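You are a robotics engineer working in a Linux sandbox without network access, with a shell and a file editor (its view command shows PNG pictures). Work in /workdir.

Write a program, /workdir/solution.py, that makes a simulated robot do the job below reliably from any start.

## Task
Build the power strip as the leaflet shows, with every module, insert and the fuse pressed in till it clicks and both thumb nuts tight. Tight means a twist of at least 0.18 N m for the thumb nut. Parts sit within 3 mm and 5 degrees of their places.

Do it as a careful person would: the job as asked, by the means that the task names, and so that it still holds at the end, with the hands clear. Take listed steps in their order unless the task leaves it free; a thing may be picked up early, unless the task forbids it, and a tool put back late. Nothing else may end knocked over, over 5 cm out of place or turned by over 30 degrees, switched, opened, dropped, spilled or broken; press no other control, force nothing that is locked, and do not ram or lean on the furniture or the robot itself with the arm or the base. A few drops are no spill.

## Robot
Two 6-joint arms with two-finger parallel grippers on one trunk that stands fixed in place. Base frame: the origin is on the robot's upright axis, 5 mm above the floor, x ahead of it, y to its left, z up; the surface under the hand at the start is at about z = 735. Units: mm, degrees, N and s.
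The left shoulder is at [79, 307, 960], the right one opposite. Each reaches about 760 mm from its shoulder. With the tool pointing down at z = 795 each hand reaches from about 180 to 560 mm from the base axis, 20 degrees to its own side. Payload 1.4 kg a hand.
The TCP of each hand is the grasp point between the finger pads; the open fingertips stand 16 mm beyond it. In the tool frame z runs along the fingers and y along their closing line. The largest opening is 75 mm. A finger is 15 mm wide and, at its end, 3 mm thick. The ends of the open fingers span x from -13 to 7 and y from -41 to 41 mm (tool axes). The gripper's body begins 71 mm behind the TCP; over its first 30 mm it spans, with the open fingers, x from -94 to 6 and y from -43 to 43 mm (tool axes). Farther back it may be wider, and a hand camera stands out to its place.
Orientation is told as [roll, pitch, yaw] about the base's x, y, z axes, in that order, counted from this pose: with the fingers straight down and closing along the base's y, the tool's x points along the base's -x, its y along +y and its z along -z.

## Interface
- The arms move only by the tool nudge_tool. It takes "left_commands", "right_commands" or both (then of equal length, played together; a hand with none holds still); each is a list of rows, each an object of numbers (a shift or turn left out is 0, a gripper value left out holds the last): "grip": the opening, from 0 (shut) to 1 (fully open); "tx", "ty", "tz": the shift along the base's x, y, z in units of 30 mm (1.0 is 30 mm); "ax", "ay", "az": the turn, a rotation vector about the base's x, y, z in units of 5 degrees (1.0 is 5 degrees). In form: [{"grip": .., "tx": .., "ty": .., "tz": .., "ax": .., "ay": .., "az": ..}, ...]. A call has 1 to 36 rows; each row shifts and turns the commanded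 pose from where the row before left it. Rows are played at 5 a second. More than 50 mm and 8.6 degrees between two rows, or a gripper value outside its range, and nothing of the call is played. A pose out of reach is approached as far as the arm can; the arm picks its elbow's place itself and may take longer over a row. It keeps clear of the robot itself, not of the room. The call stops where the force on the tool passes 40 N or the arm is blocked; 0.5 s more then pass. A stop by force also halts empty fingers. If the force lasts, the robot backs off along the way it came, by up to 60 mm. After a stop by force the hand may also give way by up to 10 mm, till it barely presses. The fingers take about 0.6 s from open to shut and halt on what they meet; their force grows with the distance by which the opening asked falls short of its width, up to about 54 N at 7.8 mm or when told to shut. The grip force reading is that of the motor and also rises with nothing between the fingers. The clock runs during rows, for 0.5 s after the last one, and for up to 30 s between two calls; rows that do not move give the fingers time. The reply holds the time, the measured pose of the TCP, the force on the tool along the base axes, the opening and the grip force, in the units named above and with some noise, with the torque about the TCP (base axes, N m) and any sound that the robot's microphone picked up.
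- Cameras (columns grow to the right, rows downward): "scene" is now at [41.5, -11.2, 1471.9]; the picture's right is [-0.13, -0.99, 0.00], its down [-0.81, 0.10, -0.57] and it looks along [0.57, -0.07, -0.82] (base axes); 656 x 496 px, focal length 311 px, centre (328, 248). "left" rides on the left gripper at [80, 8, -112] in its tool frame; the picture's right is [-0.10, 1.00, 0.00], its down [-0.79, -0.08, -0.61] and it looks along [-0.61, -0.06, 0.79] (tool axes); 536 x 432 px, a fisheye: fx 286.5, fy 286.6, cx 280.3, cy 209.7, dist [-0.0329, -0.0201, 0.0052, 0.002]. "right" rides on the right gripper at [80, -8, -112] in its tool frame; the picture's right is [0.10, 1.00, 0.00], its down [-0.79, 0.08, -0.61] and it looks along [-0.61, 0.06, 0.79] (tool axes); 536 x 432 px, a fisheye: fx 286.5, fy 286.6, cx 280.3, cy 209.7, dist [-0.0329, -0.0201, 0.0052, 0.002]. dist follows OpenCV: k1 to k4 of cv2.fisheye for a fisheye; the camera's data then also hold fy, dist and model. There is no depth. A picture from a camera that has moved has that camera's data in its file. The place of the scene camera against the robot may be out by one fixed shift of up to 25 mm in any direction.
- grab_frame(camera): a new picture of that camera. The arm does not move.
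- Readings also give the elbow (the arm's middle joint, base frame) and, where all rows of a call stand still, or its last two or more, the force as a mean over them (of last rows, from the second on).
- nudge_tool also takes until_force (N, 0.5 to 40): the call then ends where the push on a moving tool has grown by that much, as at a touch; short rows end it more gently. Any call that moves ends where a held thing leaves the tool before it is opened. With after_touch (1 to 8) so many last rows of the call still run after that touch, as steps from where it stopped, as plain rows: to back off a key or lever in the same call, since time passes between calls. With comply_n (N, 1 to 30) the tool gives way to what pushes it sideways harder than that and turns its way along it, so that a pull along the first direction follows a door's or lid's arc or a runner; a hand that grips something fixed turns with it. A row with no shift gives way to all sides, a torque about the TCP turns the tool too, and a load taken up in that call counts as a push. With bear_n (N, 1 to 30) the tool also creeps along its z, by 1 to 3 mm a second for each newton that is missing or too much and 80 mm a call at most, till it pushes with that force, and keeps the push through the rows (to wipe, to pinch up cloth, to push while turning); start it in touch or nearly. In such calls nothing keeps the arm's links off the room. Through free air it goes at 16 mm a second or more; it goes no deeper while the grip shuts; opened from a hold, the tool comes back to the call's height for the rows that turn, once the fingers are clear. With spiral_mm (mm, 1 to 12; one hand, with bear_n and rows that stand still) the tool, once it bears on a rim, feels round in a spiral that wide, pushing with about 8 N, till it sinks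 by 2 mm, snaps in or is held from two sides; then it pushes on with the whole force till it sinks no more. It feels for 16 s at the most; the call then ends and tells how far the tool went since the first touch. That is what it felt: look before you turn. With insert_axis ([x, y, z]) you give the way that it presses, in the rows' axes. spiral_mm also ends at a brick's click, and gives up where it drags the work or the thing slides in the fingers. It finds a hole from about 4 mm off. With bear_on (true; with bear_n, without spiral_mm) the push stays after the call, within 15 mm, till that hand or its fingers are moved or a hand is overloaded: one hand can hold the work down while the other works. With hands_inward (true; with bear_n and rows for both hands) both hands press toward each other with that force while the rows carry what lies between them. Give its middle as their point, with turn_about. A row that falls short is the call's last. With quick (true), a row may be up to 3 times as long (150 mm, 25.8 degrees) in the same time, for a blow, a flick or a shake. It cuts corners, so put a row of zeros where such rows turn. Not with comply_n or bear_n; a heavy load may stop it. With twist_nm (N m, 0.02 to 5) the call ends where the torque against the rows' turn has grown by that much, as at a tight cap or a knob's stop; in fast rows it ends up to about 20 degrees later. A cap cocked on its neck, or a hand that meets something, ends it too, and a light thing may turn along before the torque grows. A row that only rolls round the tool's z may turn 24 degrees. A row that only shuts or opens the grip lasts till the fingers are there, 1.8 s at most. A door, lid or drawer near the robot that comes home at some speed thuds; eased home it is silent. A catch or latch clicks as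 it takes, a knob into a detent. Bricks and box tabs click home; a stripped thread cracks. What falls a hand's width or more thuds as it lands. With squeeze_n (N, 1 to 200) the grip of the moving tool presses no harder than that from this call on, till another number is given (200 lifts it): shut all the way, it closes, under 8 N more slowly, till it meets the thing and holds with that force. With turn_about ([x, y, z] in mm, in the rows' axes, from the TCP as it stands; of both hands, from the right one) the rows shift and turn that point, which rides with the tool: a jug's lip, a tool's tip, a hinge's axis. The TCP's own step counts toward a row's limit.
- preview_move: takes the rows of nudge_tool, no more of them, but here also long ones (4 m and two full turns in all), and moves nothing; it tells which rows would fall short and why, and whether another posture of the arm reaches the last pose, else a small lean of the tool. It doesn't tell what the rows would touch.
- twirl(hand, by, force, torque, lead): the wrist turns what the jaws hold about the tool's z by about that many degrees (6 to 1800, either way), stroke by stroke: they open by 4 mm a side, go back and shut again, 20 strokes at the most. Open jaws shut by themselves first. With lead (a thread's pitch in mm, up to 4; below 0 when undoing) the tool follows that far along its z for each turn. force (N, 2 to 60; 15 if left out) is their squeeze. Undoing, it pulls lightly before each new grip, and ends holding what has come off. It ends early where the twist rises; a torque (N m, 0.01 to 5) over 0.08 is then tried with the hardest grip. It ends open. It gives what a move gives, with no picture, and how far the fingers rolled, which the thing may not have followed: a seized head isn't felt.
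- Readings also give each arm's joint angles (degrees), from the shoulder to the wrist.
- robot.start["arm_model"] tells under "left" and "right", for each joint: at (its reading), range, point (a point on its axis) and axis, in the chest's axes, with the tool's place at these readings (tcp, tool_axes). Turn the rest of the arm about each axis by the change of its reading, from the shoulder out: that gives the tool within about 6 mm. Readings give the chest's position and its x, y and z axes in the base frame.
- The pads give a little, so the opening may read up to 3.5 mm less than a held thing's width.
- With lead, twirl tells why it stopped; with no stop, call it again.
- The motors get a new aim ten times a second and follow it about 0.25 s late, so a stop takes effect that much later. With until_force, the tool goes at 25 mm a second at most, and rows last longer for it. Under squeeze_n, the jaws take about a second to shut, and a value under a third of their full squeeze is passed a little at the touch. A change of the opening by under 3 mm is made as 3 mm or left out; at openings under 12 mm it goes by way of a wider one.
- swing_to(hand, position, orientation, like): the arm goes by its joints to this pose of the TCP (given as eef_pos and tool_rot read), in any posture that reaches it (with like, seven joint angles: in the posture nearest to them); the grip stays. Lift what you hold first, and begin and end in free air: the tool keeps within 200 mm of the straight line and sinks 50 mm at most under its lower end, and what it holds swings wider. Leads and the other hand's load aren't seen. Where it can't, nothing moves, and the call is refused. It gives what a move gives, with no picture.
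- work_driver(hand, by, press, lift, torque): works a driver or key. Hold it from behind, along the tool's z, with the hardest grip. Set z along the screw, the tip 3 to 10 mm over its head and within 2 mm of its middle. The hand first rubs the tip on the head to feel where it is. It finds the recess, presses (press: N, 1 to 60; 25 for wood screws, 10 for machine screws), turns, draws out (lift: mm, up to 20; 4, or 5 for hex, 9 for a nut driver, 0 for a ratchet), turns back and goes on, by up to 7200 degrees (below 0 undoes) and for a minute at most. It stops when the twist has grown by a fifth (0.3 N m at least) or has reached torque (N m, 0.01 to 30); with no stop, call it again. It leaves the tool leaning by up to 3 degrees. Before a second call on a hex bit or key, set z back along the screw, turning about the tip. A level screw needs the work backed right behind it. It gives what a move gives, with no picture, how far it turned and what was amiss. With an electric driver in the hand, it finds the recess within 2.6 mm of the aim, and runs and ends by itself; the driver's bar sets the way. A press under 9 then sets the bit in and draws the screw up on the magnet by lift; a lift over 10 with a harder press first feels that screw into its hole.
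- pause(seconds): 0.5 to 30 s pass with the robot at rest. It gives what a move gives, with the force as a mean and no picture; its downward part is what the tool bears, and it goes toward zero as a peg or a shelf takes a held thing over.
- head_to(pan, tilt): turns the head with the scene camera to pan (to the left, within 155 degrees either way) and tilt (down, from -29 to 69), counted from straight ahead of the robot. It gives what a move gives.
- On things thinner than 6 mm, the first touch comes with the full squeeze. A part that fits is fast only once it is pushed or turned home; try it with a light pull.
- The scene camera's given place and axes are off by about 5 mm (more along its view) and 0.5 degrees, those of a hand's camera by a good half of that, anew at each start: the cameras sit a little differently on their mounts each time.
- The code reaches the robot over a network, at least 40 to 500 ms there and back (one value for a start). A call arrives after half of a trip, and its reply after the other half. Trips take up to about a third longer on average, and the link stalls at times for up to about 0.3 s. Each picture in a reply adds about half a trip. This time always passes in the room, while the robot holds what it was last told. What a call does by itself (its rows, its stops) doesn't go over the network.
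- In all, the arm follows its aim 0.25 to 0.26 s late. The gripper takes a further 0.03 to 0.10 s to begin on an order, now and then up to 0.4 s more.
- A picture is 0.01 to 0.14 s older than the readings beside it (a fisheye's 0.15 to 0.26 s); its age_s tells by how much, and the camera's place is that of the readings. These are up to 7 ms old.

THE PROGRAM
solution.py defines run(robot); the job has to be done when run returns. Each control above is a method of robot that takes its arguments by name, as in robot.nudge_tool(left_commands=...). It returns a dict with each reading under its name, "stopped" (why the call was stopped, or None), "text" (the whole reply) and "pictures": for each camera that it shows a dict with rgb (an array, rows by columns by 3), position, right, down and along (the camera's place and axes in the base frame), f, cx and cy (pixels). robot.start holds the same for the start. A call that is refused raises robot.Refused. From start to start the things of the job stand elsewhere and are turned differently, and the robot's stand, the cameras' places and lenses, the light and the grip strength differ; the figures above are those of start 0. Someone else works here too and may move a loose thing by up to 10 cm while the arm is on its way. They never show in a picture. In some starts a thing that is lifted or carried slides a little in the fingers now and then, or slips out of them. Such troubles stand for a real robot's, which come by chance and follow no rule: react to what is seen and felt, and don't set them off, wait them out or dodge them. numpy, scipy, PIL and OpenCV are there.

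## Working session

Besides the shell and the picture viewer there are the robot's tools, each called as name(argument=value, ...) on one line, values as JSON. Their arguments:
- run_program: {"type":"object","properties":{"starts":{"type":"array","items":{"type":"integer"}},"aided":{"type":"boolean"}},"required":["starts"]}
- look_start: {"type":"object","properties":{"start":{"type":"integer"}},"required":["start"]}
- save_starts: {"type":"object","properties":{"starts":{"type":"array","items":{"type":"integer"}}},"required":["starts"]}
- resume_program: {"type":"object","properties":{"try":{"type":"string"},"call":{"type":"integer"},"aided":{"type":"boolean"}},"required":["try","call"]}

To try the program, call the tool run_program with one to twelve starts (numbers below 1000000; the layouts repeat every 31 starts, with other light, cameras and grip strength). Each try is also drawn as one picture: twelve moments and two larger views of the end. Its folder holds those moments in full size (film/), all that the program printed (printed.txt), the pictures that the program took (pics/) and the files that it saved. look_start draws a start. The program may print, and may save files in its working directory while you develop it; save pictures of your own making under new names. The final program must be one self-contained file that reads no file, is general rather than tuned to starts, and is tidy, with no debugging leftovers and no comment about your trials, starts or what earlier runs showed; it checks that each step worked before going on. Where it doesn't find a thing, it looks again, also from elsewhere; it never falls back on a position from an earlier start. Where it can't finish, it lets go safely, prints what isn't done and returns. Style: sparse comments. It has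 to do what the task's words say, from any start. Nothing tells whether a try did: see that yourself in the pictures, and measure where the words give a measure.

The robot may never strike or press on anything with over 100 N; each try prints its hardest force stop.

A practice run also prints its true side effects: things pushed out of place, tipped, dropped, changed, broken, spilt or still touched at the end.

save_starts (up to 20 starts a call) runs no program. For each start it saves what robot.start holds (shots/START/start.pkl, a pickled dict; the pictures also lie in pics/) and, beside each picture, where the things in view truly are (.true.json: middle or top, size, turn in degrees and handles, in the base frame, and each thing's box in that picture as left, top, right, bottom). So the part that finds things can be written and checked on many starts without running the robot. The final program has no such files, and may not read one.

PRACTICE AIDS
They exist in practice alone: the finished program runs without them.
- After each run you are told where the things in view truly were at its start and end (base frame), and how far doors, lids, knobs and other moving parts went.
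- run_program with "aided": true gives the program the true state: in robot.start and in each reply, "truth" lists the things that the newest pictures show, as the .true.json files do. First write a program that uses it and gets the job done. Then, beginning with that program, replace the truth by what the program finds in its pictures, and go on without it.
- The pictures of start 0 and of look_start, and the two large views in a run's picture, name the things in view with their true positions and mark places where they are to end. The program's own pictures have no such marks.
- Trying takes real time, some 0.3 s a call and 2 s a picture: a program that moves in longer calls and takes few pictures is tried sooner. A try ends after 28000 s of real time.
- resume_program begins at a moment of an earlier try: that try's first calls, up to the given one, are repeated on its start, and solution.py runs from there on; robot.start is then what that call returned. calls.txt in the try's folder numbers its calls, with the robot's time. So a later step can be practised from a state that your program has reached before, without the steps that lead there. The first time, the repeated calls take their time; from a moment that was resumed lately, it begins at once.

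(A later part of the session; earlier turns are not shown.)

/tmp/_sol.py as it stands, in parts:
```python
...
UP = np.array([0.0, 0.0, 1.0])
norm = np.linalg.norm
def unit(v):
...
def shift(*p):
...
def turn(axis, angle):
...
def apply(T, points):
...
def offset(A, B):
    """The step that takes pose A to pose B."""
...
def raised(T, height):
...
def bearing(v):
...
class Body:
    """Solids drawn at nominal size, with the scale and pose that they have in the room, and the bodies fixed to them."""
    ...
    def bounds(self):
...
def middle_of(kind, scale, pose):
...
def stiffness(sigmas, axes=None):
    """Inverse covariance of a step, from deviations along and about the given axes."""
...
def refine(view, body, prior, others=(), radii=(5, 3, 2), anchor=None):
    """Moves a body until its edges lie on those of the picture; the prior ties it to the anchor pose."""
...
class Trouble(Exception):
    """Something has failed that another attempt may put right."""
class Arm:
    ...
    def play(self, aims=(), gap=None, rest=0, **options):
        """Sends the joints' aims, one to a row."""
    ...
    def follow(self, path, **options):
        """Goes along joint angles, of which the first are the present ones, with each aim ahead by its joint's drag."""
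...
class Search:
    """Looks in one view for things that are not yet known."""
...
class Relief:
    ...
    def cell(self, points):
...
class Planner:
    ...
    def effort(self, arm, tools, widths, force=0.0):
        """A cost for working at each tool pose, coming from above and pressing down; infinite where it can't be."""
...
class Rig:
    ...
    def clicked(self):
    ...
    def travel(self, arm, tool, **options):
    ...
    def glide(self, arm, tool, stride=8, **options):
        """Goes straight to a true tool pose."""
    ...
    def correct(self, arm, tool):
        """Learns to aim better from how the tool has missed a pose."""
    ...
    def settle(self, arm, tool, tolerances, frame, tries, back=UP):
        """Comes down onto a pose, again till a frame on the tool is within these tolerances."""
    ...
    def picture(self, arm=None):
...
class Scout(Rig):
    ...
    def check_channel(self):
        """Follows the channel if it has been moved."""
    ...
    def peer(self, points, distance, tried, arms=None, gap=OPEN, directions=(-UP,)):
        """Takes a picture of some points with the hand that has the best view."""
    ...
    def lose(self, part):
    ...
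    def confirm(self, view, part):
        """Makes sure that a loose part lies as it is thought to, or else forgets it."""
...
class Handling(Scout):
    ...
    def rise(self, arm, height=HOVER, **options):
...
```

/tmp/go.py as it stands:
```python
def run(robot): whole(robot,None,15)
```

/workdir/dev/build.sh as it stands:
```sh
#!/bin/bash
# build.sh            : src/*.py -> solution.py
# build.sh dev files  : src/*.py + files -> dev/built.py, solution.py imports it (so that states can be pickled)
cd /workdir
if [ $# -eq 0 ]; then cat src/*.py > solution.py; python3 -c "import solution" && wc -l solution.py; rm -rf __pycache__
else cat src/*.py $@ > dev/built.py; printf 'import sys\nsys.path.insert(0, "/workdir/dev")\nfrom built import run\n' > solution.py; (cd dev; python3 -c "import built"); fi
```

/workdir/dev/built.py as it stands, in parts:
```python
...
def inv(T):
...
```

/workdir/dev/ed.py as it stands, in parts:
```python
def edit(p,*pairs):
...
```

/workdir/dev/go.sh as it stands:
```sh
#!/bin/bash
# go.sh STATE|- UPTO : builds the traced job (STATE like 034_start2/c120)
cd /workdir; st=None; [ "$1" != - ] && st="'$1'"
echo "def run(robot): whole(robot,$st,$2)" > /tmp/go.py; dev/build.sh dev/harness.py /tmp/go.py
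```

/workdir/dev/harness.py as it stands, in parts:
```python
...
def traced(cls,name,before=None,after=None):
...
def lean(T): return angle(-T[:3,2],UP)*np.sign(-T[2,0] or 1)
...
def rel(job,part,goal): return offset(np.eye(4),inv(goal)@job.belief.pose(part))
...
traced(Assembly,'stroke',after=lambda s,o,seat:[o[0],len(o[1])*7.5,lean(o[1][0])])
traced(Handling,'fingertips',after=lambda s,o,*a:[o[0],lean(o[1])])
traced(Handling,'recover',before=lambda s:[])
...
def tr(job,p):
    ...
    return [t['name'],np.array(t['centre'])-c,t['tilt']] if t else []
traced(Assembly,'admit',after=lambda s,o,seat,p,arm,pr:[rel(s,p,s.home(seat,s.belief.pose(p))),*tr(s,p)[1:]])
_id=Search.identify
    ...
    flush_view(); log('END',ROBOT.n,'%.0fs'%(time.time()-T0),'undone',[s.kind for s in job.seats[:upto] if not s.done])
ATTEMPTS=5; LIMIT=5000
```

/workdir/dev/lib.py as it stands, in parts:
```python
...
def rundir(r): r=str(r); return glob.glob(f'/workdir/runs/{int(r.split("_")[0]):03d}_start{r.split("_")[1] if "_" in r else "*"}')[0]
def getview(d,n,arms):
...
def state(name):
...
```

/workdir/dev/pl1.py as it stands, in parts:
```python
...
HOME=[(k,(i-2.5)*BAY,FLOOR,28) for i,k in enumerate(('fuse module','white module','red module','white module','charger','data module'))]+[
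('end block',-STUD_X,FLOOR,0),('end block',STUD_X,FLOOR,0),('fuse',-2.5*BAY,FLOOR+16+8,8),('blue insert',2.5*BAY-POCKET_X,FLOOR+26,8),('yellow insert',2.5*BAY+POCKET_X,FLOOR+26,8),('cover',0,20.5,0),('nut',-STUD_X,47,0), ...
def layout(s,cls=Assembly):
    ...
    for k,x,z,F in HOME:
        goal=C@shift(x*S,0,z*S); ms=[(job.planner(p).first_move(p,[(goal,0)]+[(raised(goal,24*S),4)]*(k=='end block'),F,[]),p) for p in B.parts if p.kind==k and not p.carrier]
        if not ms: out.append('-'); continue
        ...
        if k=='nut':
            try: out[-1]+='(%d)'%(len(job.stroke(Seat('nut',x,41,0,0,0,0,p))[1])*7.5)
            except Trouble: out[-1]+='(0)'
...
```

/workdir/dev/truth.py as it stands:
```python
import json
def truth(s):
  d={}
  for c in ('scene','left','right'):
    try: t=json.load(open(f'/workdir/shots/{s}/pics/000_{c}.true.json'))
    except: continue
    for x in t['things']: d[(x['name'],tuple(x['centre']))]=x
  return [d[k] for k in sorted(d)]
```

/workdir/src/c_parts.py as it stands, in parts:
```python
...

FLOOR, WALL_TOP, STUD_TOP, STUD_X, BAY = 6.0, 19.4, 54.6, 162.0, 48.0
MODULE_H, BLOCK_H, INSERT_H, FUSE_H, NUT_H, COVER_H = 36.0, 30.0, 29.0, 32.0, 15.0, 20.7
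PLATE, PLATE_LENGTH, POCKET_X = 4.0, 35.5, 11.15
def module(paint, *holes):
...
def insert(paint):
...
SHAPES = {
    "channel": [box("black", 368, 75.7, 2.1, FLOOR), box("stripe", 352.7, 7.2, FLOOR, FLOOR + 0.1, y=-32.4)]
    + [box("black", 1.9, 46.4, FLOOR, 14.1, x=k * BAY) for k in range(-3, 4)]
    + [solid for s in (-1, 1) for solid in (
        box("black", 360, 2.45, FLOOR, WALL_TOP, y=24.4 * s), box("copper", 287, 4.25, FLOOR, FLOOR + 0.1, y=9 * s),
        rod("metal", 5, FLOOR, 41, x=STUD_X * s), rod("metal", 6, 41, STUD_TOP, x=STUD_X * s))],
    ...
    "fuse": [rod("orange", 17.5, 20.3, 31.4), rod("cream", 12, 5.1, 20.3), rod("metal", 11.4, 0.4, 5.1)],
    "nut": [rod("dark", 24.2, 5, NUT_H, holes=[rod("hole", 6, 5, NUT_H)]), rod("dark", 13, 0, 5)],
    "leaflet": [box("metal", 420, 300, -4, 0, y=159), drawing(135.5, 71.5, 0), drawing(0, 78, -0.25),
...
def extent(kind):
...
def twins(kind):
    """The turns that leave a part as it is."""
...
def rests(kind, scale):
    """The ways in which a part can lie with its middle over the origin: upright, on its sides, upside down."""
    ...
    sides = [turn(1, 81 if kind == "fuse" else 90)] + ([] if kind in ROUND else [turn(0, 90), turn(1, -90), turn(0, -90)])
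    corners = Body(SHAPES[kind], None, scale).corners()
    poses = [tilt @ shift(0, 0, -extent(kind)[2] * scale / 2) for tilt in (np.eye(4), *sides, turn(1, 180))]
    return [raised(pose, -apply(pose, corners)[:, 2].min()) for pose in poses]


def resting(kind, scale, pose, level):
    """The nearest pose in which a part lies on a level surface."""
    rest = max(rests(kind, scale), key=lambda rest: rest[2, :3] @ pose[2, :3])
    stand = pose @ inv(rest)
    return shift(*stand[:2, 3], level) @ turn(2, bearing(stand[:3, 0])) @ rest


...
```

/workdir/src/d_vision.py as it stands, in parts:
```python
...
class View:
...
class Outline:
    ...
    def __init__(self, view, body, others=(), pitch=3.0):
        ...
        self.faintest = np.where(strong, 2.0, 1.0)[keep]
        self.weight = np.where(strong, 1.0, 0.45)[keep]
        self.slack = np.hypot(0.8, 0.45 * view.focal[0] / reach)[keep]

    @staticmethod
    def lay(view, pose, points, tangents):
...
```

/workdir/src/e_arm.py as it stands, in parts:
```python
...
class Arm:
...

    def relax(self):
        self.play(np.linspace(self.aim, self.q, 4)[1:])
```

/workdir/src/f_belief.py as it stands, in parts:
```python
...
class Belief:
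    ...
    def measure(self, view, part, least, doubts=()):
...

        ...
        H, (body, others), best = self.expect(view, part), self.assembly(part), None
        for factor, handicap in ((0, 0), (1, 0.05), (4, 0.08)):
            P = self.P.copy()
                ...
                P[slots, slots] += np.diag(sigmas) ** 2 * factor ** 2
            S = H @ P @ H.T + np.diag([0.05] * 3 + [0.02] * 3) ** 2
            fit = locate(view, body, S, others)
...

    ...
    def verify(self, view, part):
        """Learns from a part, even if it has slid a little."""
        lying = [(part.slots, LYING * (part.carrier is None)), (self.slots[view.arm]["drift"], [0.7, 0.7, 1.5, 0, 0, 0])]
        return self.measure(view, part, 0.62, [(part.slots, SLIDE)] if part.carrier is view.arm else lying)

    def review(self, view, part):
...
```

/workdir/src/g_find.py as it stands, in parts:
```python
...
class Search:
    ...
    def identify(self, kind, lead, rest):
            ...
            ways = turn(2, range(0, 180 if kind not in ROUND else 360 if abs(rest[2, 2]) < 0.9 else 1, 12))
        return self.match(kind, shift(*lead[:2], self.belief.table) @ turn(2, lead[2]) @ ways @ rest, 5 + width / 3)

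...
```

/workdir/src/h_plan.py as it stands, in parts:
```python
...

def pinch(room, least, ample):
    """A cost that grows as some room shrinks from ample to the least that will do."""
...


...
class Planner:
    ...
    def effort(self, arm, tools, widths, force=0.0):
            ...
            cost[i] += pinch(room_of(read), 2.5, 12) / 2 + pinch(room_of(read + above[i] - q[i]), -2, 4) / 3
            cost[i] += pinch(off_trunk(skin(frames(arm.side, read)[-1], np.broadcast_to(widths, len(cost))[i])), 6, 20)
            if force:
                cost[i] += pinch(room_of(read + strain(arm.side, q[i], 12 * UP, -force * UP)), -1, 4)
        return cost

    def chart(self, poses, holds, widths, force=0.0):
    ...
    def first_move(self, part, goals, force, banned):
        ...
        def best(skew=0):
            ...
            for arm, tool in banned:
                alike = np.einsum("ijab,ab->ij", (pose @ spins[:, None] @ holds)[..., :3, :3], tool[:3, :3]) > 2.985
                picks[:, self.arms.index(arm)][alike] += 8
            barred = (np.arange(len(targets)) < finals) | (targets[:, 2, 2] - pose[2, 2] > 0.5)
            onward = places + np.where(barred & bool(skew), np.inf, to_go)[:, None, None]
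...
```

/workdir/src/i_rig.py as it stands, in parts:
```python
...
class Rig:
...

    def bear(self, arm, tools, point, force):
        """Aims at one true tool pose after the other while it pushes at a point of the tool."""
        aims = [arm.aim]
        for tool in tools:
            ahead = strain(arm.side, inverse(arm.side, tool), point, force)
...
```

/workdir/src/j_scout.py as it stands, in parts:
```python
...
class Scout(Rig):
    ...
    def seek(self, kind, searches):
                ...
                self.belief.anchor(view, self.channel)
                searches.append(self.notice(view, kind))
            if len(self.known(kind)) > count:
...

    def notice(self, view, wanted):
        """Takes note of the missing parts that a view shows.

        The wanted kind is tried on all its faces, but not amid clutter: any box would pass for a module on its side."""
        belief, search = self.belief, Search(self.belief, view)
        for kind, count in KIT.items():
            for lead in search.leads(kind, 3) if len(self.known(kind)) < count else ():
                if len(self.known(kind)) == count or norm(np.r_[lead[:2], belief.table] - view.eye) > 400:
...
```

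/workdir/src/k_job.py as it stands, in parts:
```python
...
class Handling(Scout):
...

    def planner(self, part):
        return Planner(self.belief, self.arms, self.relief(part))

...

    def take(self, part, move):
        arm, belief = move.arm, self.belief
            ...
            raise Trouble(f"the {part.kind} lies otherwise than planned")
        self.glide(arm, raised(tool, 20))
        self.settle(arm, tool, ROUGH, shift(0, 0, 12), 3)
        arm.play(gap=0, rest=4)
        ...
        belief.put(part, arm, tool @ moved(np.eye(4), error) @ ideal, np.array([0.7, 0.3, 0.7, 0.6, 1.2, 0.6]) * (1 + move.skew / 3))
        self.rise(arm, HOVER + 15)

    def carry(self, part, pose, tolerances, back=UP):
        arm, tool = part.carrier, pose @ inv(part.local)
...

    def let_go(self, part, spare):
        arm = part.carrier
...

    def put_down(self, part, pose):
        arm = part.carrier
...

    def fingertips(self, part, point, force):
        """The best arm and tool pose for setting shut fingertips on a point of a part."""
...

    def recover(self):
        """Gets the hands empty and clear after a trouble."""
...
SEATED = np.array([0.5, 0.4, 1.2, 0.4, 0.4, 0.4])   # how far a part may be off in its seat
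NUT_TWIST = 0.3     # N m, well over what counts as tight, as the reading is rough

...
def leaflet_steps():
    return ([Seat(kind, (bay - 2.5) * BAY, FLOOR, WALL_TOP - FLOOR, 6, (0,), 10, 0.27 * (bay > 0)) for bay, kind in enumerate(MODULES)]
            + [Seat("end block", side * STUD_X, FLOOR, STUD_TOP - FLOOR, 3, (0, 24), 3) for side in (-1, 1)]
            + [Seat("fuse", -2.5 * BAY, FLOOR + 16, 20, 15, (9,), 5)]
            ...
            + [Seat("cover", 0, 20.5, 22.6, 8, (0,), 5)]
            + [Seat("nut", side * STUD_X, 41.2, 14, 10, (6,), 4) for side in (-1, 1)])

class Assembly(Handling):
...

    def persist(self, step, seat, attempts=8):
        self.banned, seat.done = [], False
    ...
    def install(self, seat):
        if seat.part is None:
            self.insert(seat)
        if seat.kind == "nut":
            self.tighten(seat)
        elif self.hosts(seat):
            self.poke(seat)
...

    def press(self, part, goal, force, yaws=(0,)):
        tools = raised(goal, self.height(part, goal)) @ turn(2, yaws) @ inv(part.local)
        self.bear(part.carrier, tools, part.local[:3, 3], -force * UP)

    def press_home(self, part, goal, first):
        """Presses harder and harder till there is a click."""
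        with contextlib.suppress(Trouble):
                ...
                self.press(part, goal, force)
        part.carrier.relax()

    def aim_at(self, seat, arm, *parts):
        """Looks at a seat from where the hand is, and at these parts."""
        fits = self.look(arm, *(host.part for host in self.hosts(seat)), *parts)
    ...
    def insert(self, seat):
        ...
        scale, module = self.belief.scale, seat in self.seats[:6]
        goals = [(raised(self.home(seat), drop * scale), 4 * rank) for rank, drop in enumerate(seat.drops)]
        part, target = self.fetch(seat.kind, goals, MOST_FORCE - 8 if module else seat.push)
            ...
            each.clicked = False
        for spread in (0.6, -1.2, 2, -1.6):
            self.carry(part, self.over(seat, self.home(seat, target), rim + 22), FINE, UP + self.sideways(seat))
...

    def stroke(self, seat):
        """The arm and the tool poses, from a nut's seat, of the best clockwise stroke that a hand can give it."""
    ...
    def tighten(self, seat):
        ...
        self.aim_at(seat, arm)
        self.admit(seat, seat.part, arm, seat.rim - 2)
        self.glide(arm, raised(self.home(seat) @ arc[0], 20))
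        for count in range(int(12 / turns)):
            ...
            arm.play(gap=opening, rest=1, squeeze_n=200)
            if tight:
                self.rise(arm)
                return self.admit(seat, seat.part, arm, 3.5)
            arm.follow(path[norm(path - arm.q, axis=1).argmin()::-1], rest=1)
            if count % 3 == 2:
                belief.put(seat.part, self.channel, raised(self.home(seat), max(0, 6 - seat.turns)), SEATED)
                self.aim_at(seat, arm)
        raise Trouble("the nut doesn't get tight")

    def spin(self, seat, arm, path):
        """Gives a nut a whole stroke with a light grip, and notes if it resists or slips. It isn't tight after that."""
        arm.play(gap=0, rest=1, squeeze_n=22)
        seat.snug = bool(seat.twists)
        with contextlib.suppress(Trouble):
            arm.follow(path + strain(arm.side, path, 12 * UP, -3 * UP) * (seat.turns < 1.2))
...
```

```bash
cd /workdir && cat dev/ed.py | head -20; cat > /tmp/e.py <<'EOF'
import sys; sys.path.insert(0,'dev')
from ed import edit
edit('src/c_parts.py',
'6.0, 19.4, 54.6, 162.0','6.0, 19.4, 55.6, 162.0',
'rod("dark", 24.2, 5, NUT_H, holes=[rod("hole", 6, 5, NUT_H)])','rod("dark", 24.9, 5, NUT_H, holes=[rod("dark", 6, 5, NUT_H)])',
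'''    corners = Body(SHAPES[kind], None, scale).corners()
    poses = [tilt @ shift(0, 0, -extent(kind)[2] * scale / 2) for tilt in (np.eye(4), *sides, turn(1, 180))]
''','''    tilts = [np.eye(4), *sides, turn(1, 180)][:3 if kind == "end block" else None]
    corners = Body(SHAPES[kind], None, scale).corners()
    poses = [tilt @ shift(0, 0, -extent(kind)[2] * scale / 2) for tilt in tilts]
''',
'''    rest = max(rests(kind, scale), key=lambda rest: rest[2, :3] @ pose[2, :3])
    stand = pose @ inv(rest)
''','''    poses = [pose]
    if kind == "end block":     # it is the same either way up
        poses = [*pose @ twins(kind), *pose @ shift(0, 0, BLOCK_H * scale) @ turn(1, 180) @ twins(kind)]
    stand = max((pose @ inv(rest) for pose in poses for rest in rests(kind, scale)), key=lambda stand: round(stand[2, 2], 3))
''')
edit('src/d_vision.py',
'''        self.weight = np.where(strong, 1.0, 0.45)[keep]
''','''        self.weight = np.where(strong, 1.0, 0.45)[keep]
        if body.solids is SHAPES["cover"]:      # its long rails don't tell where it ends
            self.weight *= np.where(np.abs(self.tangents[:, 0]) < 0.99, 2.5, 0.8)
''')
edit('src/f_belief.py',
'''        for factor, handicap in''','''        ray = np.r_[body.pose[:3, 3] - view.eye, 0, 0, 0] * 0.3 / np.ptp(body.bounds(), axis=0).max()    # sizes are a little off
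        for factor, handicap in''',
'np.diag([0.05] * 3 + [0.02] * 3) ** 2','np.diag([0.05] * 3 + [0.02] * 3) ** 2 + np.outer(ray, ray)',
('        lying = [(part.slots, LYING *','if part.carrier is view.arm else lying)\n'),
'''        lying = [(part.slots, LYING), (self.slots[view.arm]["drift"], [0.7, 0.7, 1.5, 0, 0, 0])]
        return self.measure(view, part, 0.62, {view.arm: [(part.slots, SLIDE)], None: lying}.get(part.carrier, ()))
''')
edit('src/g_find.py','@ ways @ rest, 5 + width / 3)','@ ways @ rest, span)',
'''        return self.match(kind, shift(*lead''','''        span = 5 + width / 3 + 12 * (kind in FAINT)
        return self.match(kind, shift(*lead''')
edit('src/h_plan.py',
'''            cost[i] += pinch(off_trunk(skin(frames(arm.side, read)[-1], np.broadcast_to(widths, len(cost))[i])), 6, 20)
            if force:
                cost[i] += pinch(room_of(read + strain(arm.side, q[i], 12 * UP, -force * UP)), -1, 4)
        return cost
''','''            cost[i] += pinch(off_trunk(skin(frames(arm.side, read)[-1], np.broadcast_to(widths, len(cost))[i])), 13, 25)
            if force:   # fitting a part wants a steep view and an arm that isn't stretched
                cost[i] += pinch(room_of(read + strain(arm.side, q[i], 12 * UP, -force * UP)), -1, 4)
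                cost[i] += pinch(-tools[i, 2, :3] @ unit([-0.56, 0, 1]), -0.1, 0.95) * 1.5 + pinch(read[:, 2], 24, 55)
                cost[i] *= 1.4
        return cost
''')
edit('src/e_arm.py',
'''    def relax(self):''','''    def burden(self):
        """The weight on the hand, as told by the joints' sag after a rise."""
        give = strain(self.side, self.q, 12 * UP, UP)
        return (self.aim - self.q - np.copysign(drag(self.side, self.q), give)) @ give / (give @ give)

    def relax(self):''')
edit('src/i_rig.py',
'''    def bear(self, arm, tools, point, force):
        """Aims at one true tool pose after the other while it pushes at a point of the tool."""
        aims = [arm.aim]
        for tool in tools:''','''    def bear(self, arm, tools, point, forces):
        """Aims at one true tool pose after the other while it pushes at a point of the tool."""
        aims = [arm.aim]
        for tool, force in zip(tools, np.broadcast_to(forces, (len(tools), 3))):''')
edit('src/j_scout.py',
'searches.append(self.notice(view, kind))','searches.append(self.notice(view, kind, np.array([x, y, yaw, 0])))',
'def notice(self, view, wanted):','def notice(self, view, wanted, hunch):',
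'The wanted kind is tried on all its faces, but not amid clutter: any box would pass for a module on its side.',
'The wanted kind is also tried at a hunch, and on all its faces; but amid clutter any box would pass for a lying module.',
'for lead in search.leads(kind, 3) if len(self.known(kind)) < count else ():','for lead in [*search.leads(kind, 3), *[hunch] * (kind == wanted)] if len(self.known(kind)) < count else ():')
EOF
python3 /tmp/e.py; grep -n "lying = " -B3 -A4 src/f_belief.py
```

```text
def edit(p,*pairs):
    p='/workdir/'+p; s=open(p).read()
    for a,b in zip(pairs[::2],pairs[1::2]):
        if isinstance(a,tuple):
            i=s.index(a[0]); j=s.index(a[1],i) if a[1] else len(s); s=s[:i]+b+s[j:]
        else:
            assert s.count(a)==1,(p,a,s.count(a)); s=s.replace(a,b)
    open(p,'w').write(s)
212-
213-    def verify(self, view, part):
214-        """Learns from a part, even if it has slid a little."""
215:        lying = [(part.slots, LYING), (self.slots[view.arm]["drift"], [0.7, 0.7, 1.5, 0, 0, 0])]
216-        return self.measure(view, part, 0.62, {view.arm: [(part.slots, SLIDE)], None: lying}.get(part.carrier, ()))
217-if part.carrier is view.arm else lying)
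218-
219-    def review(self, view, part):
```

```bash
cd /workdir && sed -i '217d' src/f_belief.py && cat > /tmp/e.py <<'EOF'
import sys; sys.path.insert(0,'dev')
from ed import edit
edit('src/k_job.py',
'''        self.rise(arm, HOVER + 15)

    def carry''','''        self.lift(part, HOVER + 15)

    def lift(self, part, height):
        """Raises a held part, unless the channel comes up with it."""
        arm, tool = part.carrier, self.tool(part.carrier)
        if (np.abs(inv(self.belief.pose(self.channel)) @ self.belief.pose(part))[:2, 3] < [190, 10]).all():
            self.rise(arm, 25)
            if arm.burden() > 5:
                self.glide(arm, tool)
                self.let_go(part, 7)
                raise Trouble(f"the {part.kind} is stuck in the channel")
        self.glide(arm, raised(tool, height), rest=4)

    def carry''',
('    def fingertips(','    def recover('),
'''    def fingertips(self, planner, point, force):
        """The cost, arm and tool pose of the best way to set shut fingertips on a point."""
        leans = [turn(1, tilt) @ DOWN @ turn(2, roll) for tilt in range(0, 76, 8) for roll in (0, 90, 180, 270)]
        tools = (shift(point) @ YAWS[:, None] @ leans).reshape(-1, 4, 4)
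        lowest = np.clip(-40 * tools[:, 2, :2], [-6, -2.5], [7, 2.5])
        tools = tools @ shift(-np.c_[lowest, np.full(len(tools), 16)])
        costs = np.array([planner.effort(arm, tools, -SPARE, force) for arm in self.arms]) + 4 * (1 + tools[:, 2, 2])
        for arm, tool in self.banned:
            costs[self.arms.index(arm)] += 2 * alike(tools, tool)
        return costs.min(), self.arms[costs.min(1).argmin()], tools[costs.min(0).argmin()]

    def draw_near(self, part):
        """Slides a part that can't be grasped into easier reach, with shut fingertips behind it or on its top."""
        belief, relief = self.belief, self.relief(part)
        middle, steps = middle_of(part.kind, belief.scale, belief.pose(part)), np.arange(0, 81, 10)[:, None]
        inward = turn(2, (0, -25, 25, -50, 50))[:, :3, :3] @ unit(([300, np.copysign(200, middle[1]), 0] - middle) * [1, 1, 0])
        way = max(inward, key=lambda way: min(relief.room[relief.cell(middle + steps[2:] * way)].min(), 40))
        behind = middle - way * (extent(part.kind).max() / 2 + 10) + (belief.table + 6 - middle[2]) * UP
        raking = self.fingertips(self.planner(), behind, 0)
        dragging = self.fingertips(self.planner(part), middle + (middle[2] - belief.table + 4) * UP, 0)
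        (cost, arm, tool), force = (raking, 0) if raking[0] < dragging[0] + 6 else (dragging, 4)
        if cost == np.inf:
            raise Trouble(f"no hand can reach the {part.kind}")
        tool = self.approach(part, arm, inv(belief.pose(part)) @ tool, 30)
        self.glide(arm, raised(tool, 16), gap=0)
        self.settle(arm, tool, 2 * ROUGH, shift(0, 0, 16), 2)
        self.lose(part)
        self.traces[part.kind] += 60 * way
        for tools in ([tool], shift(steps * way) @ tool):
            self.bear(arm, tools, 16 * UP, -force * UP)
        arm.relax()
        self.rise(arm)

''',
'''    def planner(self, part):
        return Planner(self.belief, self.arms, self.relief(part))''','''    def planner(self, *without):
        return Planner(self.belief, self.arms, self.relief(*without))''',
('    def take(self','        self.glide(arm, raised(tool, 20))\n        self.settle(arm, tool, ROUGH'),
'''    def approach(self, part, arm, hold, gap):
        """Hovers over a tool pose that is given in a loose part's frame; gives that pose after a fresh look."""
        planned = self.belief.pose(part) @ hold
        self.banned.append((arm, planned))
        self.travel(arm, raised(planned, HOVER), gap=gap, rest=4)
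        self.confirm(self.picture(arm), part)
        tool = self.belief.pose(part) @ hold
        if np.abs(offset(planned, tool)).max() > 12:
            self.banned.pop()
            raise Trouble(f"the {part.kind} lies otherwise than planned")
        return tool

    def take(self, part, move):
        arm, belief = move.arm, self.belief
        tool = self.approach(part, arm, move.grasp, move.width + SPARE)
''',
'''NUT_TWIST = 0.3 ''','''WIGGLE = np.array([(0, 0, 0), (1, 0, 1), (-1, 0, -1), (0, 1, 0), (0, -1, 0), (0, 0, 0)])     # along x and y, about z
NUT_TWIST = 0.3 ''',
'STUD_TOP - FLOOR, 3, (0, 24), 3)','STUD_TOP - FLOOR, 7, (0, 24), 3)',
'41.2, 14, 10,','41.2, 14.4, 10.5,',
'''    def press(self, part, goal, force, yaws=(0,)):
        tools = raised(goal, self.height(part, goal)) @ turn(2, yaws) @ inv(part.local)
        self.bear(part.carrier, tools, part.local[:3, 3], -force * UP)
''','''    def press(self, part, goal, force, wiggle=WIGGLE[:1]):
        tools = raised(goal, self.height(part, goal)) @ turn(2, 3 * wiggle[:, 2]) @ inv(part.local)
        self.bear(part.carrier, tools, part.local[:3, 3], force * (0.45 * wiggle[:, :2] @ goal[:3, :2].T - UP))
''',
'''        """Presses harder and harder till there is a click."""''','''        """Presses harder and harder till there is a click; gives whether there was one."""''',
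'''        part.carrier.relax()

    def aim_at''','''        part.carrier.relax()
        return self.clicked()

    def aim_at''',
'4 * rank)','8 * rank)',
('        for spread in (0.6','    def stroke('),
'''        for effort in range(4):
            self.carry(part, self.over(seat, self.home(seat, target), rim + 22), FINE, UP + self.sideways(seat))
            self.aim_at(seat, arm, part)
            goal = self.home(seat, target)
            if self.enter(seat, part, goal, max(seat.inside * scale, drop + 3), effort):
                if not module or self.press_home(part, goal, 13) or self.press_home(part, goal, 19):
                    break
                self.lift(part, rim + 15)
                if effort:
                    raise Trouble(f"the {seat.kind} doesn't click")
        else:
            raise Trouble(f"the {seat.kind} doesn't find its way in")
        if self.height(part, goal) > drop + 4:
            self.press(part, goal, 3)
        if self.clicked():
            seat.part = part
        self.let_go(part, 7)
        self.admit(seat, part, arm, seat.inside if seat.drops[0] else 3)

    def enter(self, seat, part, goal, inside, effort):
        """Pecks round the goal, with more effort wider and harder, till the held part sinks to the height that counts as inside.

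        The spots spread most along the line of sight, as that is where the camera errs."""
        arm, belief = part.carrier, self.belief
        sight = turn(2, bearing((goal - self.tool(arm) @ belief.mounts[arm])[:3, 3]))[:3, :3] * [1.6, 0.75, 0]
        wiggle = WIGGLE if seat.kind in ("end block", "cover", "nut") else WIGGLE[:1]
        for peck in range(6 + 3 * effort):
            spot = shift(sight @ turn(2, 137.5 * peck + 90 * effort)[:3, 0] * (0.4 + 0.1 * effort) * np.sqrt(peck)) @ goal
            self.lower(seat, part, spot, inside)
            height, before = self.height(part, goal), np.inf
            self.correct(arm, shift(offset(belief.pose(part), self.over(seat, spot, height))[:3]) @ self.tool(arm))
            while inside < height < before - 2.5 and not self.clicked():
                self.press(part, spot, seat.push * (1 + effort / 5), wiggle)
                height, before = self.height(part, goal), height
            if height <= inside and norm((belief.pose(part) - goal)[:2, 3]) < 6 or self.clicked():
                return True
            arm.relax()
            self.glide(arm, self.over(seat, goal, max(height, seat.rim) + 10) @ inv(part.local))
        return False

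    def gauge(self, seat, part, view):
        """How high a part stands over its seat, as far as a view shows it there."""
        belief, before = self.belief, self.belief.pose(part)
        belief.anchor(view, self.channel)
        goal, others = self.home(seat, before), belief.bodies(part)
        heights = np.arange(0, seat.drops[-1] + 10, 2.5)
        fits = [refine(view, belief.body(part).at(raised(goal, height)), stiffness(SEATED), others, (3, 2)) for height in heights]
        belief.put(part, self.channel, raised(goal, heights[np.argmax([fit.merit for fit in fits])]), SEATED)
        return self.height(part, goal) if belief.measure(view, part, 0.55).good else np.inf

    def admit(self, seat, part, arm, proud):
        """Makes sure that a part has clicked or stands in its seat, no more than so high. It then goes with the channel."""
        belief, tried = self.belief, [self.tool(arm)]
        height = 0 if self.clicked() else self.gauge(seat, part, self.picture(arm))
        while height > proud and len(tried) < 3:
            top = apply(self.home(seat), [extent(seat.kind) * [0.4, 0, 1]])
            height = self.gauge(seat, part, self.peer(top, 200, tried, directions=YAWS[:, :3, :3] @ unit([1, 0, -1.3])))
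        seat.part = part if height <= proud else None
        if not seat.part:
            belief.put(part, None, belief.pose(part), [2, 2, 3, 3, 3, 3])
            raise Trouble(f"the {seat.kind} doesn't sit in its place")
        belief.put(part, self.channel, raised(self.home(seat, belief.pose(part)), height * (height > 3)), SEATED)

    def poke(self, seat):
        """Presses a fuse or an insert home with shut fingertips."""
        top = apply(self.home(seat), extent(seat.kind)[2] * self.belief.scale * UP)
        cost, arm, tool = self.fingertips(self.planner(seat.part), top, MOST_FORCE - 8)
        if cost == np.inf:
            raise Trouble(f"no hand can press the {seat.kind}")
        self.banned.append((arm, tool))
        tips = Part(seat.kind, inv(tool) @ self.home(seat), arm)
        self.travel(arm, raised(tool, HOVER), gap=30, rest=4)
        self.aim_at(seat, arm)
        if self.gauge(seat, seat.part, self.picture(arm)) > seat.rim:
            self.admit(seat, seat.part, arm, seat.rim)
            self.travel(arm, raised(tool, HOVER), gap=30, rest=4)
            self.aim_at(seat, arm)
        arm.play(gap=0, rest=2)
        self.lower(seat, tips, self.home(seat), -5)
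        if not self.press_home(tips, self.home(seat), 7):
            raise Trouble(f"the {seat.kind} doesn't click")
        self.admit(seat, seat.part, arm, 0)
        self.rise(arm)

''')
EOF
python3 /tmp/e.py
```

```text
(no output)
```

```bash
cd /workdir && cat > /tmp/e.py <<'EOF'
import sys; sys.path.insert(0,'dev')
from ed import edit
edit('src/k_job.py',
('    def let_go(','    def put_down'),
'''    def let_go(self, part, spare, onto=None):
        arm = part.carrier
        arm.relax()
        self.belief.put(part, onto, self.belief.pose(part), [1, 1, 1.5, 1.5, 1.5, 2])
        arm.play(gap=arm.gap + spare, rest=3)
        self.rise(arm)

''',
'attempts=8','attempts=12',
'''            self.insert(seat)
        if seat.kind''','''            self.insert(seat)
        if not seat.turns:
            self.admit(seat)
        if seat.kind''',
'''        if self.clicked():
            seat.part = part
        self.let_go(part, 7)
        self.admit(seat, part, arm, seat.inside if seat.drops[0] else 3)
''','''        try:
            self.let_go(part, 7, self.channel)
        finally:
            seat.part = part if part.carrier is self.channel else None
''',
('    def gauge(','    def stroke('),
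'''    def gauge(self, seat, view):
        """How high a part stands over its seat, as far as a view shows it there."""
        belief, part = self.belief, seat.part
        belief.anchor(view, self.channel)
        goal, others = self.home(seat, belief.pose(part)), belief.bodies(part)
        heights = np.arange(0, seat.inside + 9, 2.5)
        fits = [refine(view, belief.body(part).at(raised(goal, height)), stiffness(SEATED), others, (3, 2)) for height in heights]
        belief.put(part, self.channel, raised(goal, heights[np.argmax([fit.merit for fit in fits])]), SEATED)
        return self.height(part, goal) if belief.measure(view, part, 0.55).good else np.inf

    def admit(self, seat):
        """Makes sure that a part has clicked or is seen far enough in its seat; if not, it counts as loose again."""
        belief, part, proud = self.belief, seat.part, seat.inside + 1 if seat.drops[0] else 3
        height, tried = 0 if self.clicked() else np.inf, []
        for arm in set(self.arms) - self.parked if height else ():
            height, tried = self.gauge(seat, self.picture(arm)), [self.tool(arm)]
        while height > proud and len(tried) < 3:
            top = apply(self.home(seat), [extent(seat.kind) * [0.4, 0, 1]])
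            height = self.gauge(seat, self.peer(top, 200, tried, directions=YAWS[:, :3, :3] @ unit([1, 0, -1.3])))
        if height > proud:
            seat.part = None
            belief.put(part, None, belief.pose(part), [2, 2, 3, 3, 3, 3])
            raise Trouble(f"the {seat.kind} doesn't sit in its place")
        belief.put(part, self.channel, raised(self.home(seat, belief.pose(part)), height * (height > 3)), SEATED)

    def poke(self, seat):
        """Presses a fuse or an insert home with shut fingertips."""
        top = apply(self.home(seat), extent(seat.kind)[2] * self.belief.scale * UP)
        cost, arm, tool = self.fingertips(self.planner(seat.part), top, MOST_FORCE - 8)
        if cost == np.inf:
            raise Trouble(f"no hand can press the {seat.kind}")
        self.banned.append((arm, tool))
        tips = Part(seat.kind, inv(tool) @ self.home(seat), arm)
        self.travel(arm, raised(tool, HOVER), gap=30, rest=4)
        self.aim_at(seat, arm)
        arm.play(gap=0, rest=2)
        self.lower(seat, tips, self.home(seat), -5)
        if not self.press_home(tips, self.home(seat), 7):
            raise Trouble(f"the {seat.kind} doesn't click")
        self.admit(seat)
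        self.rise(arm)

''',
'''        self.admit(seat, seat.part, arm, seat.rim - 2)
''','',
'''            if tight:
                self.rise(arm)
                return self.admit(seat, seat.part, arm, 3.5)
            arm.follow(path[norm(path - arm.q, axis=1).argmin()::-1], rest=1)
            if count % 3 == 2:
                belief.put(seat.part, self.channel, raised(self.home(seat), max(0, 6 - seat.turns)), SEATED)
                self.aim_at(seat, arm)
        raise Trouble("the nut doesn't get tight")
''','''            belief.put(seat.part, self.channel, raised(self.home(seat), max(0, 6 - seat.turns)), SEATED)
            if tight:
                return self.rise(arm)
            arm.follow(path[norm(path - arm.q, axis=1).argmin()::-1], rest=1)
            if count % 3 == 2:
                self.aim_at(seat, arm)
        seat.turns, seat.twists, seat.snug = 0, (), False
        raise Trouble("the nut doesn't get tight")
''')
edit('src/h_plan.py',
'''                alike = np.einsum("ijab,ab->ij", (pose @ spins[:, None] @ holds)[..., :3, :3], tool[:3, :3]) > 2.985
                picks[:, self.arms.index(arm)][alike] += 8
''','''                picks[:, self.arms.index(arm)] += 8 * alike(pose @ spins[:, None] @ holds, tool)
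''',
'''def pinch(room''','''def alike(tools, tool):
    """Which of some tool poses are turned much as another."""
    return np.einsum("...ab,ab->...", tools[..., :3, :3], tool[:3, :3]) > 2.97


def pinch(room''')
edit('dev/harness.py',
"after=lambda s,o,seat,p,arm,pr:[rel(s,p,s.home(seat,s.belief.pose(p))),*tr(s,p)[1:]])","after=lambda s,o,seat:[rel(s,seat.part,s.home(seat,s.belief.pose(seat.part)))[2],*tr(s,seat.part)[1:]])\ntraced(Assembly,'gauge',after=lambda s,o,*a:[float(o)])",
"traced(Handling,'fingertips',after=lambda s,o,*a:[o[0],lean(o[1])])","traced(Handling,'fingertips',after=lambda s,o,*a:[float(o[0]),o[1],lean(o[2])])",
"ATTEMPTS=5","ATTEMPTS=7")
EOF
python3 /tmp/e.py; sed -i "s/('end block',-STUD_X,FLOOR,0),('end block',STUD_X,FLOOR,0)/('end block',-STUD_X,FLOOR,3),('end block',STUD_X,FLOOR,3)/; s/('cover',0,20.5,0),('nut',-STUD_X,47,0),('nut',STUD_X,47,0)/('cover',0,20.5,5),('nut',-STUD_X,47,4),('nut',STUD_X,47,4)/; s/24\*S),4)/24*S),8)/" dev/pl1.py; export OMP_NUM_THREADS=1; (python3 dev/pl1.py 0 1 2 4 5 6 7 8 9 10 > /tmp/p1 2>&1 &  python3 dev/pl1.py 11 12 13 14 15 16 17 18 19 20 >/tmp/p2 2>&1; wait); cat /tmp/p1 /tmp/p2
```

```text
0 6 5 11* 7 8 9 6 17 15* 12 12 7 5(0) 6(0) 18s
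1 6 6 11* 12* 7 8 7 13 14* 23* 29* 7 5(0) 8(0) 20s
2 7 6 6 6 9 11 9 6 14* 17* 17* 7 6(0) 6(0) 14s
4 [fuse module r=736>486] 6 13* 15* 11 14 7 20^ 14* 23* 32* 8 5(0) 11(0) 31s
5 9 6 15* 6 8 11* 10 7 14* 21* 20* 7 5(0) 6(0) 19s
6 6 6 6 6 12* 14* 7 7 24*/12 17* 16* 7 5(0) 6(0) 19s
7 7 11* 6 12* 11* 11* 15* 12 12 21* 24* 7 8(0) 6(0) 30s
8 18* 7 7 9 11* 8 6 6 14* 17* 16* 7 6(0) 6(0) 19s
9 11 6 7 8 11* 11 10 7 14* 22* 18* 7 9(0) 8(0) 18s
10 13* 10 8 7 11* 11* 9 16* 15* 17* 21* 7 6(0) 6(0) 25s
11 7 6 13* 15* 9 10 6 8 23* 18* 18* 8 5(0) 6(0) 21s
12 8 6 6 13 12* 12* 6 6 14* 12 20* 9 6(0) 5(0) 20s
13 11 6 8 12* 8 12* 7 7 12 12 17* 7 5(0) 6(0) 19s
14 13* 7 12* 10 9 12* 7 7 11 12 16* 7 5(0) 5(0) 24s
15 5 10 8 12 7 8 6 7 20* 16* 17* 7 5(0) 5(0) 20s
16 14 14* 7 12* 15* 7 17^ 15* 14* 18* 18* 7 6(0) 10*(0) 32s
17 19* 6 10* 14* 8 14* 6 9 14* 21* 24* 7 5(0) 7(0) 25s
18 11* 11* 6 8 7 9 7 9 15* 22* 22* 7 5(0) 6(0) 19s
19 5 11* 6 10 8 9 6 6 12 12 16* 7 5(0) 9(0) 18s
20 6 6 10 14* 7 6 7 15* 10 18* 17* 7 5(0) 7(0) 18s
```

```bash
cd /workdir && sed -i "s/Seat('nut',x,41,0,0,0,0,p)/Seat('nut',x,41,0,0,0,0,0,p)/" dev/pl1.py && grep CHECKPOINT runs/040_start70/log.txt | tail -4; dev/go.sh 040_start72/c1102 12
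```

```text
== CHECKPOINT 637 data module 1509s cpu 92
== CHECKPOINT 758 end block 1819s cpu 96
== CHECKPOINT 799 end block 1919s cpu 98
== CHECKPOINT 969 end 2239s cpu 155
```

resume_program(try="040_start72", call=1102, aided=true)

```text
start 72: the program ran to its end; ended at 2150 s after 11 calls; force stops 0; side effects: none; picture: runs/041_start72/film.png
truly, at the start (base frame, mm): module channel middle [513.0, 12.0, 762.0], turned -107.0 degrees; end block middle [640.0, 95.0, 750.0], turned -158.0 degrees; end block middle [293.0, -99.0, 750.0], turned 14.0 degrees; strip cover middle [395.0, -7.0, 746.0], turned -109.0 degrees; fuse module middle [314.0, -444.0, 753.0], turned 75.0 degrees; mains module middle [625.0, 224.0, 753.0], turned -133.0 degrees; mains module middle [391.0, -267.0, 753.0], turned 147.0 degrees; mains module middle [317.0, -277.0, 753.0], turned -23.0 degrees; charger module middle [500.0, 417.0, 753.0], turned -153.0 degrees; data module middle [443.0, 214.0, 753.0], turned 152.0 degrees; data insert middle [514.0, 241.0, 743.0], turned 112.0 degrees; data insert middle [748.0, 215.0, 743.0], turned 172.0 degrees; fuse carrier middle [538.0, -450.0, 744.0], turned -26.0 degrees; thumb nut middle [318.0, 18.0, 743.0], turned -120.0 degrees; thumb nut middle [273.0, -165.0, 743.0], turned -38.0 degrees; fuse block middle [307.0, -346.0, 745.0], turned -102.0 degrees
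truly, at the end (base frame, mm): module channel middle [512.0, 13.0, 762.0], turned -107.0 degrees; end block middle [468.0, -131.0, 756.0], turned -108.0 degrees; end block middle [557.0, 156.0, 756.0], turned 73.0 degrees; strip cover middle [395.0, -7.0, 746.0], turned -109.0 degrees; fuse module middle [545.0, 119.0, 758.0], turned -107.0 degrees; mains module middle [532.0, 77.0, 759.0], turned 73.0 degrees; mains module middle [519.0, 34.0, 758.0], turned -107.0 degrees; mains module middle [506.0, -9.0, 759.0], turned 73.0 degrees; charger module middle [493.0, -51.0, 759.0], turned 72.0 degrees; data module middle [479.0, -94.0, 758.0], turned -107.0 degrees; data insert middle [483.0, -84.0, 774.0], turned 73.0 degrees; data insert middle [748.0, 215.0, 743.0], turned 172.0 degrees; fuse carrier middle [545.0, 119.0, 771.0], turned -171.0 degrees; thumb nut middle [318.0, 18.0, 743.0], turned -120.0 degrees; thumb nut middle [273.0, -165.0, 743.0], turned -38.0 degrees; visiting cards middle [270.0, -542.0, 747.0], turned -6.0 degrees
```

```bash
cd /workdir && tail -22 runs/041_start72/log.txt | cut -c1-200
```

```text
    ~~~~~~~~~~~^^^^^^
  File "/workdir/dev/built.py", line 1914, in insert
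    part, target = self.fetch(seat.kind, goals, MOST_FORCE - 8 if module else seat.push)
                   ~~~~~~~~~~^^^^^^^^^^^^^^^^^^^^^^^^^^^^^^^^^^^^^^^^^^^^^^^^^^^^^^^^^^^
  File "/workdir/dev/built.py", line 1708, in fetch
    self.inspect(loose[0])
    ~~~~~~~~~~~~^^^^^^^^^^
  File "/workdir/dev/built.py", line 1622, in inspect
    self.confirm(self.peer([middle_of(part.kind, self.belief.scale, pose)], 200, tried, directions=directions), part)
    ~~~~~~~~~~~~^^^^^^^^^^^^^^^^^^^^^^^^^^^^^^^^^^^^^^^^^^^^^^^^^^^^^^^^^^^^^^^^^^^^^^^^^^^^^^^^^^^^^^^^^^^^^^^^^^^^^
  File "/workdir/dev/built.py", line 1609, in confirm
    if pose[2, 3] < resting(part.kind, belief.scale, pose, belief.table + 4)[2, 3]:
                    ~~~~~~~^^^^^^^^^^^^^^^^^^^^^^^^^^^^^^^^^^^^^^^^^^^^^^^^^
  File "/workdir/dev/built.py", line 312, in resting
    return shift(*stand[:2, 3], level) @ turn(2, bearing(stand[:3, 0])) @ rest
                                                                          ^^^^
NameError: name 'rest' is not defined. Did you mean: 'rests'?

== CHECKPOINT 1106 end 6s cpu 2
1106 recover
     see 1113 channel 0.94 264 [0.1 -0.0 -0.1] 
END 1113 12s undone [yellow insert cover]
```

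```bash
cd /workdir && cat > /tmp/e.py <<'EOF'
import sys; sys.path.insert(0,'dev')
from ed import edit
edit('src/c_parts.py',
'''    stand = max((pose @ inv(rest) for pose in poses for rest in rests(kind, scale)), key=lambda stand: round(stand[2, 2], 3))
''','''    pose, rest = max(itertools.product(poses, rests(kind, scale)), key=lambda pair: round(pair[0][2, :3] @ pair[1][2, :3], 3))
    stand = pose @ inv(rest)
''')
EOF
python3 /tmp/e.py; cat > dev/lint.py <<'EOF'
import sys,dis,builtins,types,glob,re
src=''.join(open(f).read() for f in sorted(glob.glob('/workdir/src/*.py'))); c=compile(src,'s','exec'); m=types.ModuleType('s'); sys.modules['s']=m; g=m.__dict__; exec(c,g)
def walk(c):
    for i in dis.get_instructions(c):
        if i.opname=='LOAD_GLOBAL' and i.argval not in g and not hasattr(builtins,i.argval): print('UNDEFINED',i.argval,'in',c.co_name)
    for k in c.co_consts:
        if isinstance(k,types.CodeType): walk(k)
walk(c)
for a in set(re.findall(r'self\.(\w+)\(',src)):
    if f'def {a}(' not in src: print('NO METHOD',a)
for a in set(re.findall(r'def (\w+)\(',src))|{k for k in g if k.isupper()}:
    if len(re.findall(r'\b'+a+r'\b',src))<2 and a!='run' and a[:2]!='__': print('UNUSED',a)
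EOF
echo 'python3 /workdir/dev/lint.py' >> dev/build.sh; dev/go.sh 040_start72/c1102 12
```

```text
UNUSED FUSE_H
```

resume_program(try="040_start72", call=1102, aided=true)

```text
start 72: the program ran to its end; ended at 2445 s after 134 calls; force stops 0; side effects: none; picture: runs/042_start72/film.png
truly, at the start (base frame, mm): module channel middle [513.0, 12.0, 762.0], turned -107.0 degrees; end block middle [640.0, 95.0, 750.0], turned -158.0 degrees; end block middle [293.0, -99.0, 750.0], turned 14.0 degrees; strip cover middle [395.0, -7.0, 746.0], turned -109.0 degrees; fuse module middle [314.0, -444.0, 753.0], turned 75.0 degrees; mains module middle [625.0, 224.0, 753.0], turned -133.0 degrees; mains module middle [391.0, -267.0, 753.0], turned 147.0 degrees; mains module middle [317.0, -277.0, 753.0], turned -23.0 degrees; charger module middle [500.0, 417.0, 753.0], turned -153.0 degrees; data module middle [443.0, 214.0, 753.0], turned 152.0 degrees; data insert middle [514.0, 241.0, 743.0], turned 112.0 degrees; data insert middle [748.0, 215.0, 743.0], turned 172.0 degrees; fuse carrier middle [538.0, -450.0, 744.0], turned -26.0 degrees; thumb nut middle [318.0, 18.0, 743.0], turned -120.0 degrees; thumb nut middle [273.0, -165.0, 743.0], turned -38.0 degrees; fuse block middle [307.0, -346.0, 745.0], turned -102.0 degrees
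truly, at the end (base frame, mm): module channel middle [512.0, 12.0, 762.0], turned -107.0 degrees; end block middle [468.0, -131.0, 756.0], turned -107.0 degrees; strip cover middle [512.0, 12.0, 765.0], turned -107.0 degrees; fuse module middle [545.0, 119.0, 758.0], turned -107.0 degrees; mains module middle [532.0, 76.0, 759.0], turned 73.0 degrees; mains module middle [518.0, 33.0, 758.0], turned -107.0 degrees; mains module middle [505.0, -9.0, 759.0], turned 73.0 degrees; charger module middle [492.0, -52.0, 759.0], turned 72.0 degrees; data module middle [479.0, -94.0, 758.0], turned -107.0 degrees; data insert middle [482.0, -85.0, 774.0], turned 73.0 degrees; data insert middle [476.0, -104.0, 774.0], turned 73.0 degrees; fuse carrier middle [545.0, 119.0, 771.0], turned -171.0 degrees; thumb nut middle [318.0, 18.0, 743.0], turned -120.0 degrees; thumb nut middle [273.0, -165.0, 743.0], turned -38.0 degrees; visiting cards middle [270.0, -542.0, 747.0], turned -6.0 degrees; fuse block middle [307.0, -346.0, 745.0], turned -102.0 degrees
```

```bash
cd /workdir && python3 dev/lg.py 042_72 | cut -c1-600
```

```text
 1106 fingertips (0) inf left 0 1106 fingertips (0) 2.9 left -48 @1108 yel .90 60 [.5 2.6 -.4] s1[-1.3 -1.1 -1.3] 1115 seek yellow insert 1119 fingertips (0) inf left 0 1119 fingertips (0) 3.2 left -48 s1[-.7 -.8 -1] 1128 seek yellow insert 1132 fingertips (0) inf left 0 1132 fingertips (0) 3.8 left 56 s1[.3 -1.9 2.5] 1141 seek yellow insert
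1145 take yellow insert left at [742 215 740] w 19.4 lean 54 -> 54 [370 113 740] stage 52.2 s3[-2 -.9 -1.8] gap 14.6 [-.2 -.9 .2] s1[-2.2 1.4 -.5]
1162 take yellow insert right at [369 112 740] w 15.4 lean 54 -> -36 [400 -350 733] stage 20.5 s2[.7 -.7 .3] gap 14.6 [4.7 -.5 .8] s1[-1 -.9 -1.5]
1180 take yellow insert right at [398 -350 733] w 15.4 lean 6 -> 6.1 [481 -105 763] final 7 s1[.3 -.5 .9] gap 14.6 [-.3 .5 0] s2[-.2 1.2 .5] @1192 yel .65 32 1193L[.2 -.2 13.6] F5[-.4 -.6 2.5] 1198 gauge (0) .4 1198 admit (1) 0 [-5.1 1.3 4.4] 0 1198 fingertips (0) .7 right 8 1204L[-.1 -.2 3.2] F7[1 -.6 3.1] *snap* F10[1.4 .7 2] 1207 admit (0) 0 [-4.9 1.5 3.4] 0
== 1208 yellow insert 201s
1208 take cover right at [401 -7.2 733] w 48.3 lean 12 -> 12 [516 11.3 752] final 7.3 s3[-1.5 .4 .7] gap 47.5 [-.7 .2 -.1] s2[-2.1 -.5 -1.1] 1224L[1.4 .2 17] F5[-2.3 -.6 -1.8] 1229 gauge (0) -.7 1229 admit (1) 0 [-4.8 .8 0] 0
== 1229 cover 249s
== 1229 end 249s 1229 recover END 1236 255s undone []
```

```bash
cd /workdir && cat > /tmp/e.py <<'EOF'
import sys; sys.path.insert(0,'dev')
from ed import edit
edit('src/k_job.py',
('        behind = middle - way','        if cost == np.inf:\n            raise Trouble(f"no hand can reach'),
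'''        corners = apply(belief.pose(part), belief.body(part).corners()) - middle
        top, planner = middle + corners[:, 2].max() * UP, self.planner(part)
        hooking = self.fingertips(planner, top + ((corners @ way).min() - 8) * way - 7 * UP, 0)
        dragging = self.fingertips(planner, top + 4 * UP, 0)
        (cost, arm, tool), force = (hooking, 0) if hooking[0] < dragging[0] + 5 else (dragging, 4)
''','with shut fingertips behind it or on its top','with shut fingertips over its far edge or on its top')
edit('src/c_parts.py','MODULE_H, BLOCK_H, INSERT_H, FUSE_H, NUT_H, COVER_H = 36.0, 30.0, 29.0, 32.0, 15.0, 20.7','MODULE_H, BLOCK_H, INSERT_H, NUT_H, COVER_H = 36.0, 30.0, 29.0, 15.0, 20.7')
EOF
python3 /tmp/e.py; dev/go.sh 040_start72/c1102 11
cat > dev/cc.py <<'EOF'
# check_channel offline: displace the belief, see if the scene view brings it back
import sys; sys.path.insert(0,'/workdir/dev')
from lib import *
import re,copy
rng=np.random.default_rng(int(sys.argv[1]))
for a in sys.argv[2:]:
    r,c,n=a.split('/'); out=[]
    for k in range(6):
        job=state(f'{r}/{c}'); B=job.belief; v,D=getview(rundir(r),int(n),job.arms); job.overview=lambda pan=0:Search(B,v)
        P=B.pose(job.channel); d=turn(2,rng.uniform(0,360))[:3,0]*rng.uniform(15,100); y=rng.uniform(-30,30)
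        B.put(job.channel,None,shift(d)@P@turn(2,y),[.3,.3,.02,.02,.02,.1]); t=time.time(); job.check_channel(); e=offset(P,B.pose(job.channel))
        out.append('%.0f/%.0f>%.0f/%.0f'%(norm(d),y,norm(e[:3]),e[5]))
    print(a,*out,'%.0fs'%(time.time()-t),flush=True)
EOF
export OMP_NUM_THREADS=1; (python3 dev/cc.py 1 40_76/69/82 40_76/179/191 40_76/700/709 & python3 dev/cc.py 2 40_64/205/221 40_82/575/586 42_72/1229/1236; wait)
```

```text
40_76/69/82 96/-21>1/0 42/-5>1/0 50/3>1/0 79/2>1/0 82/-12>1/0 26/-6>1/0 3s
40_64/205/221 40/19>1/0 66/14>0/0 20/-14>1/0 63/-21>0/0 72/-5>1/0 97/11>1/0 6s
40_76/179/191 37/15>1/0 56/29>1/1 77/2>1/0 29/28>1/1 25/7>1/0 67/25>1/0 5s
40_82/575/586 31/-9>3/-0 91/17>3/-0 94/-2>3/0 24/-24>3/-0 90/11>3/-0 70/-6>3/0 8s
40_76/700/709 60/-2>1/0 70/21>1/0 37/20>1/0 58/15>1/0 85/11>1/0 31/18>1/0 8s
42_72/1229/1236 65/22>2/0 91/7>2/-0 57/12>2/-0 59/-17>2/-0 18/12>2/-0 91/20>2/-0 9s
```

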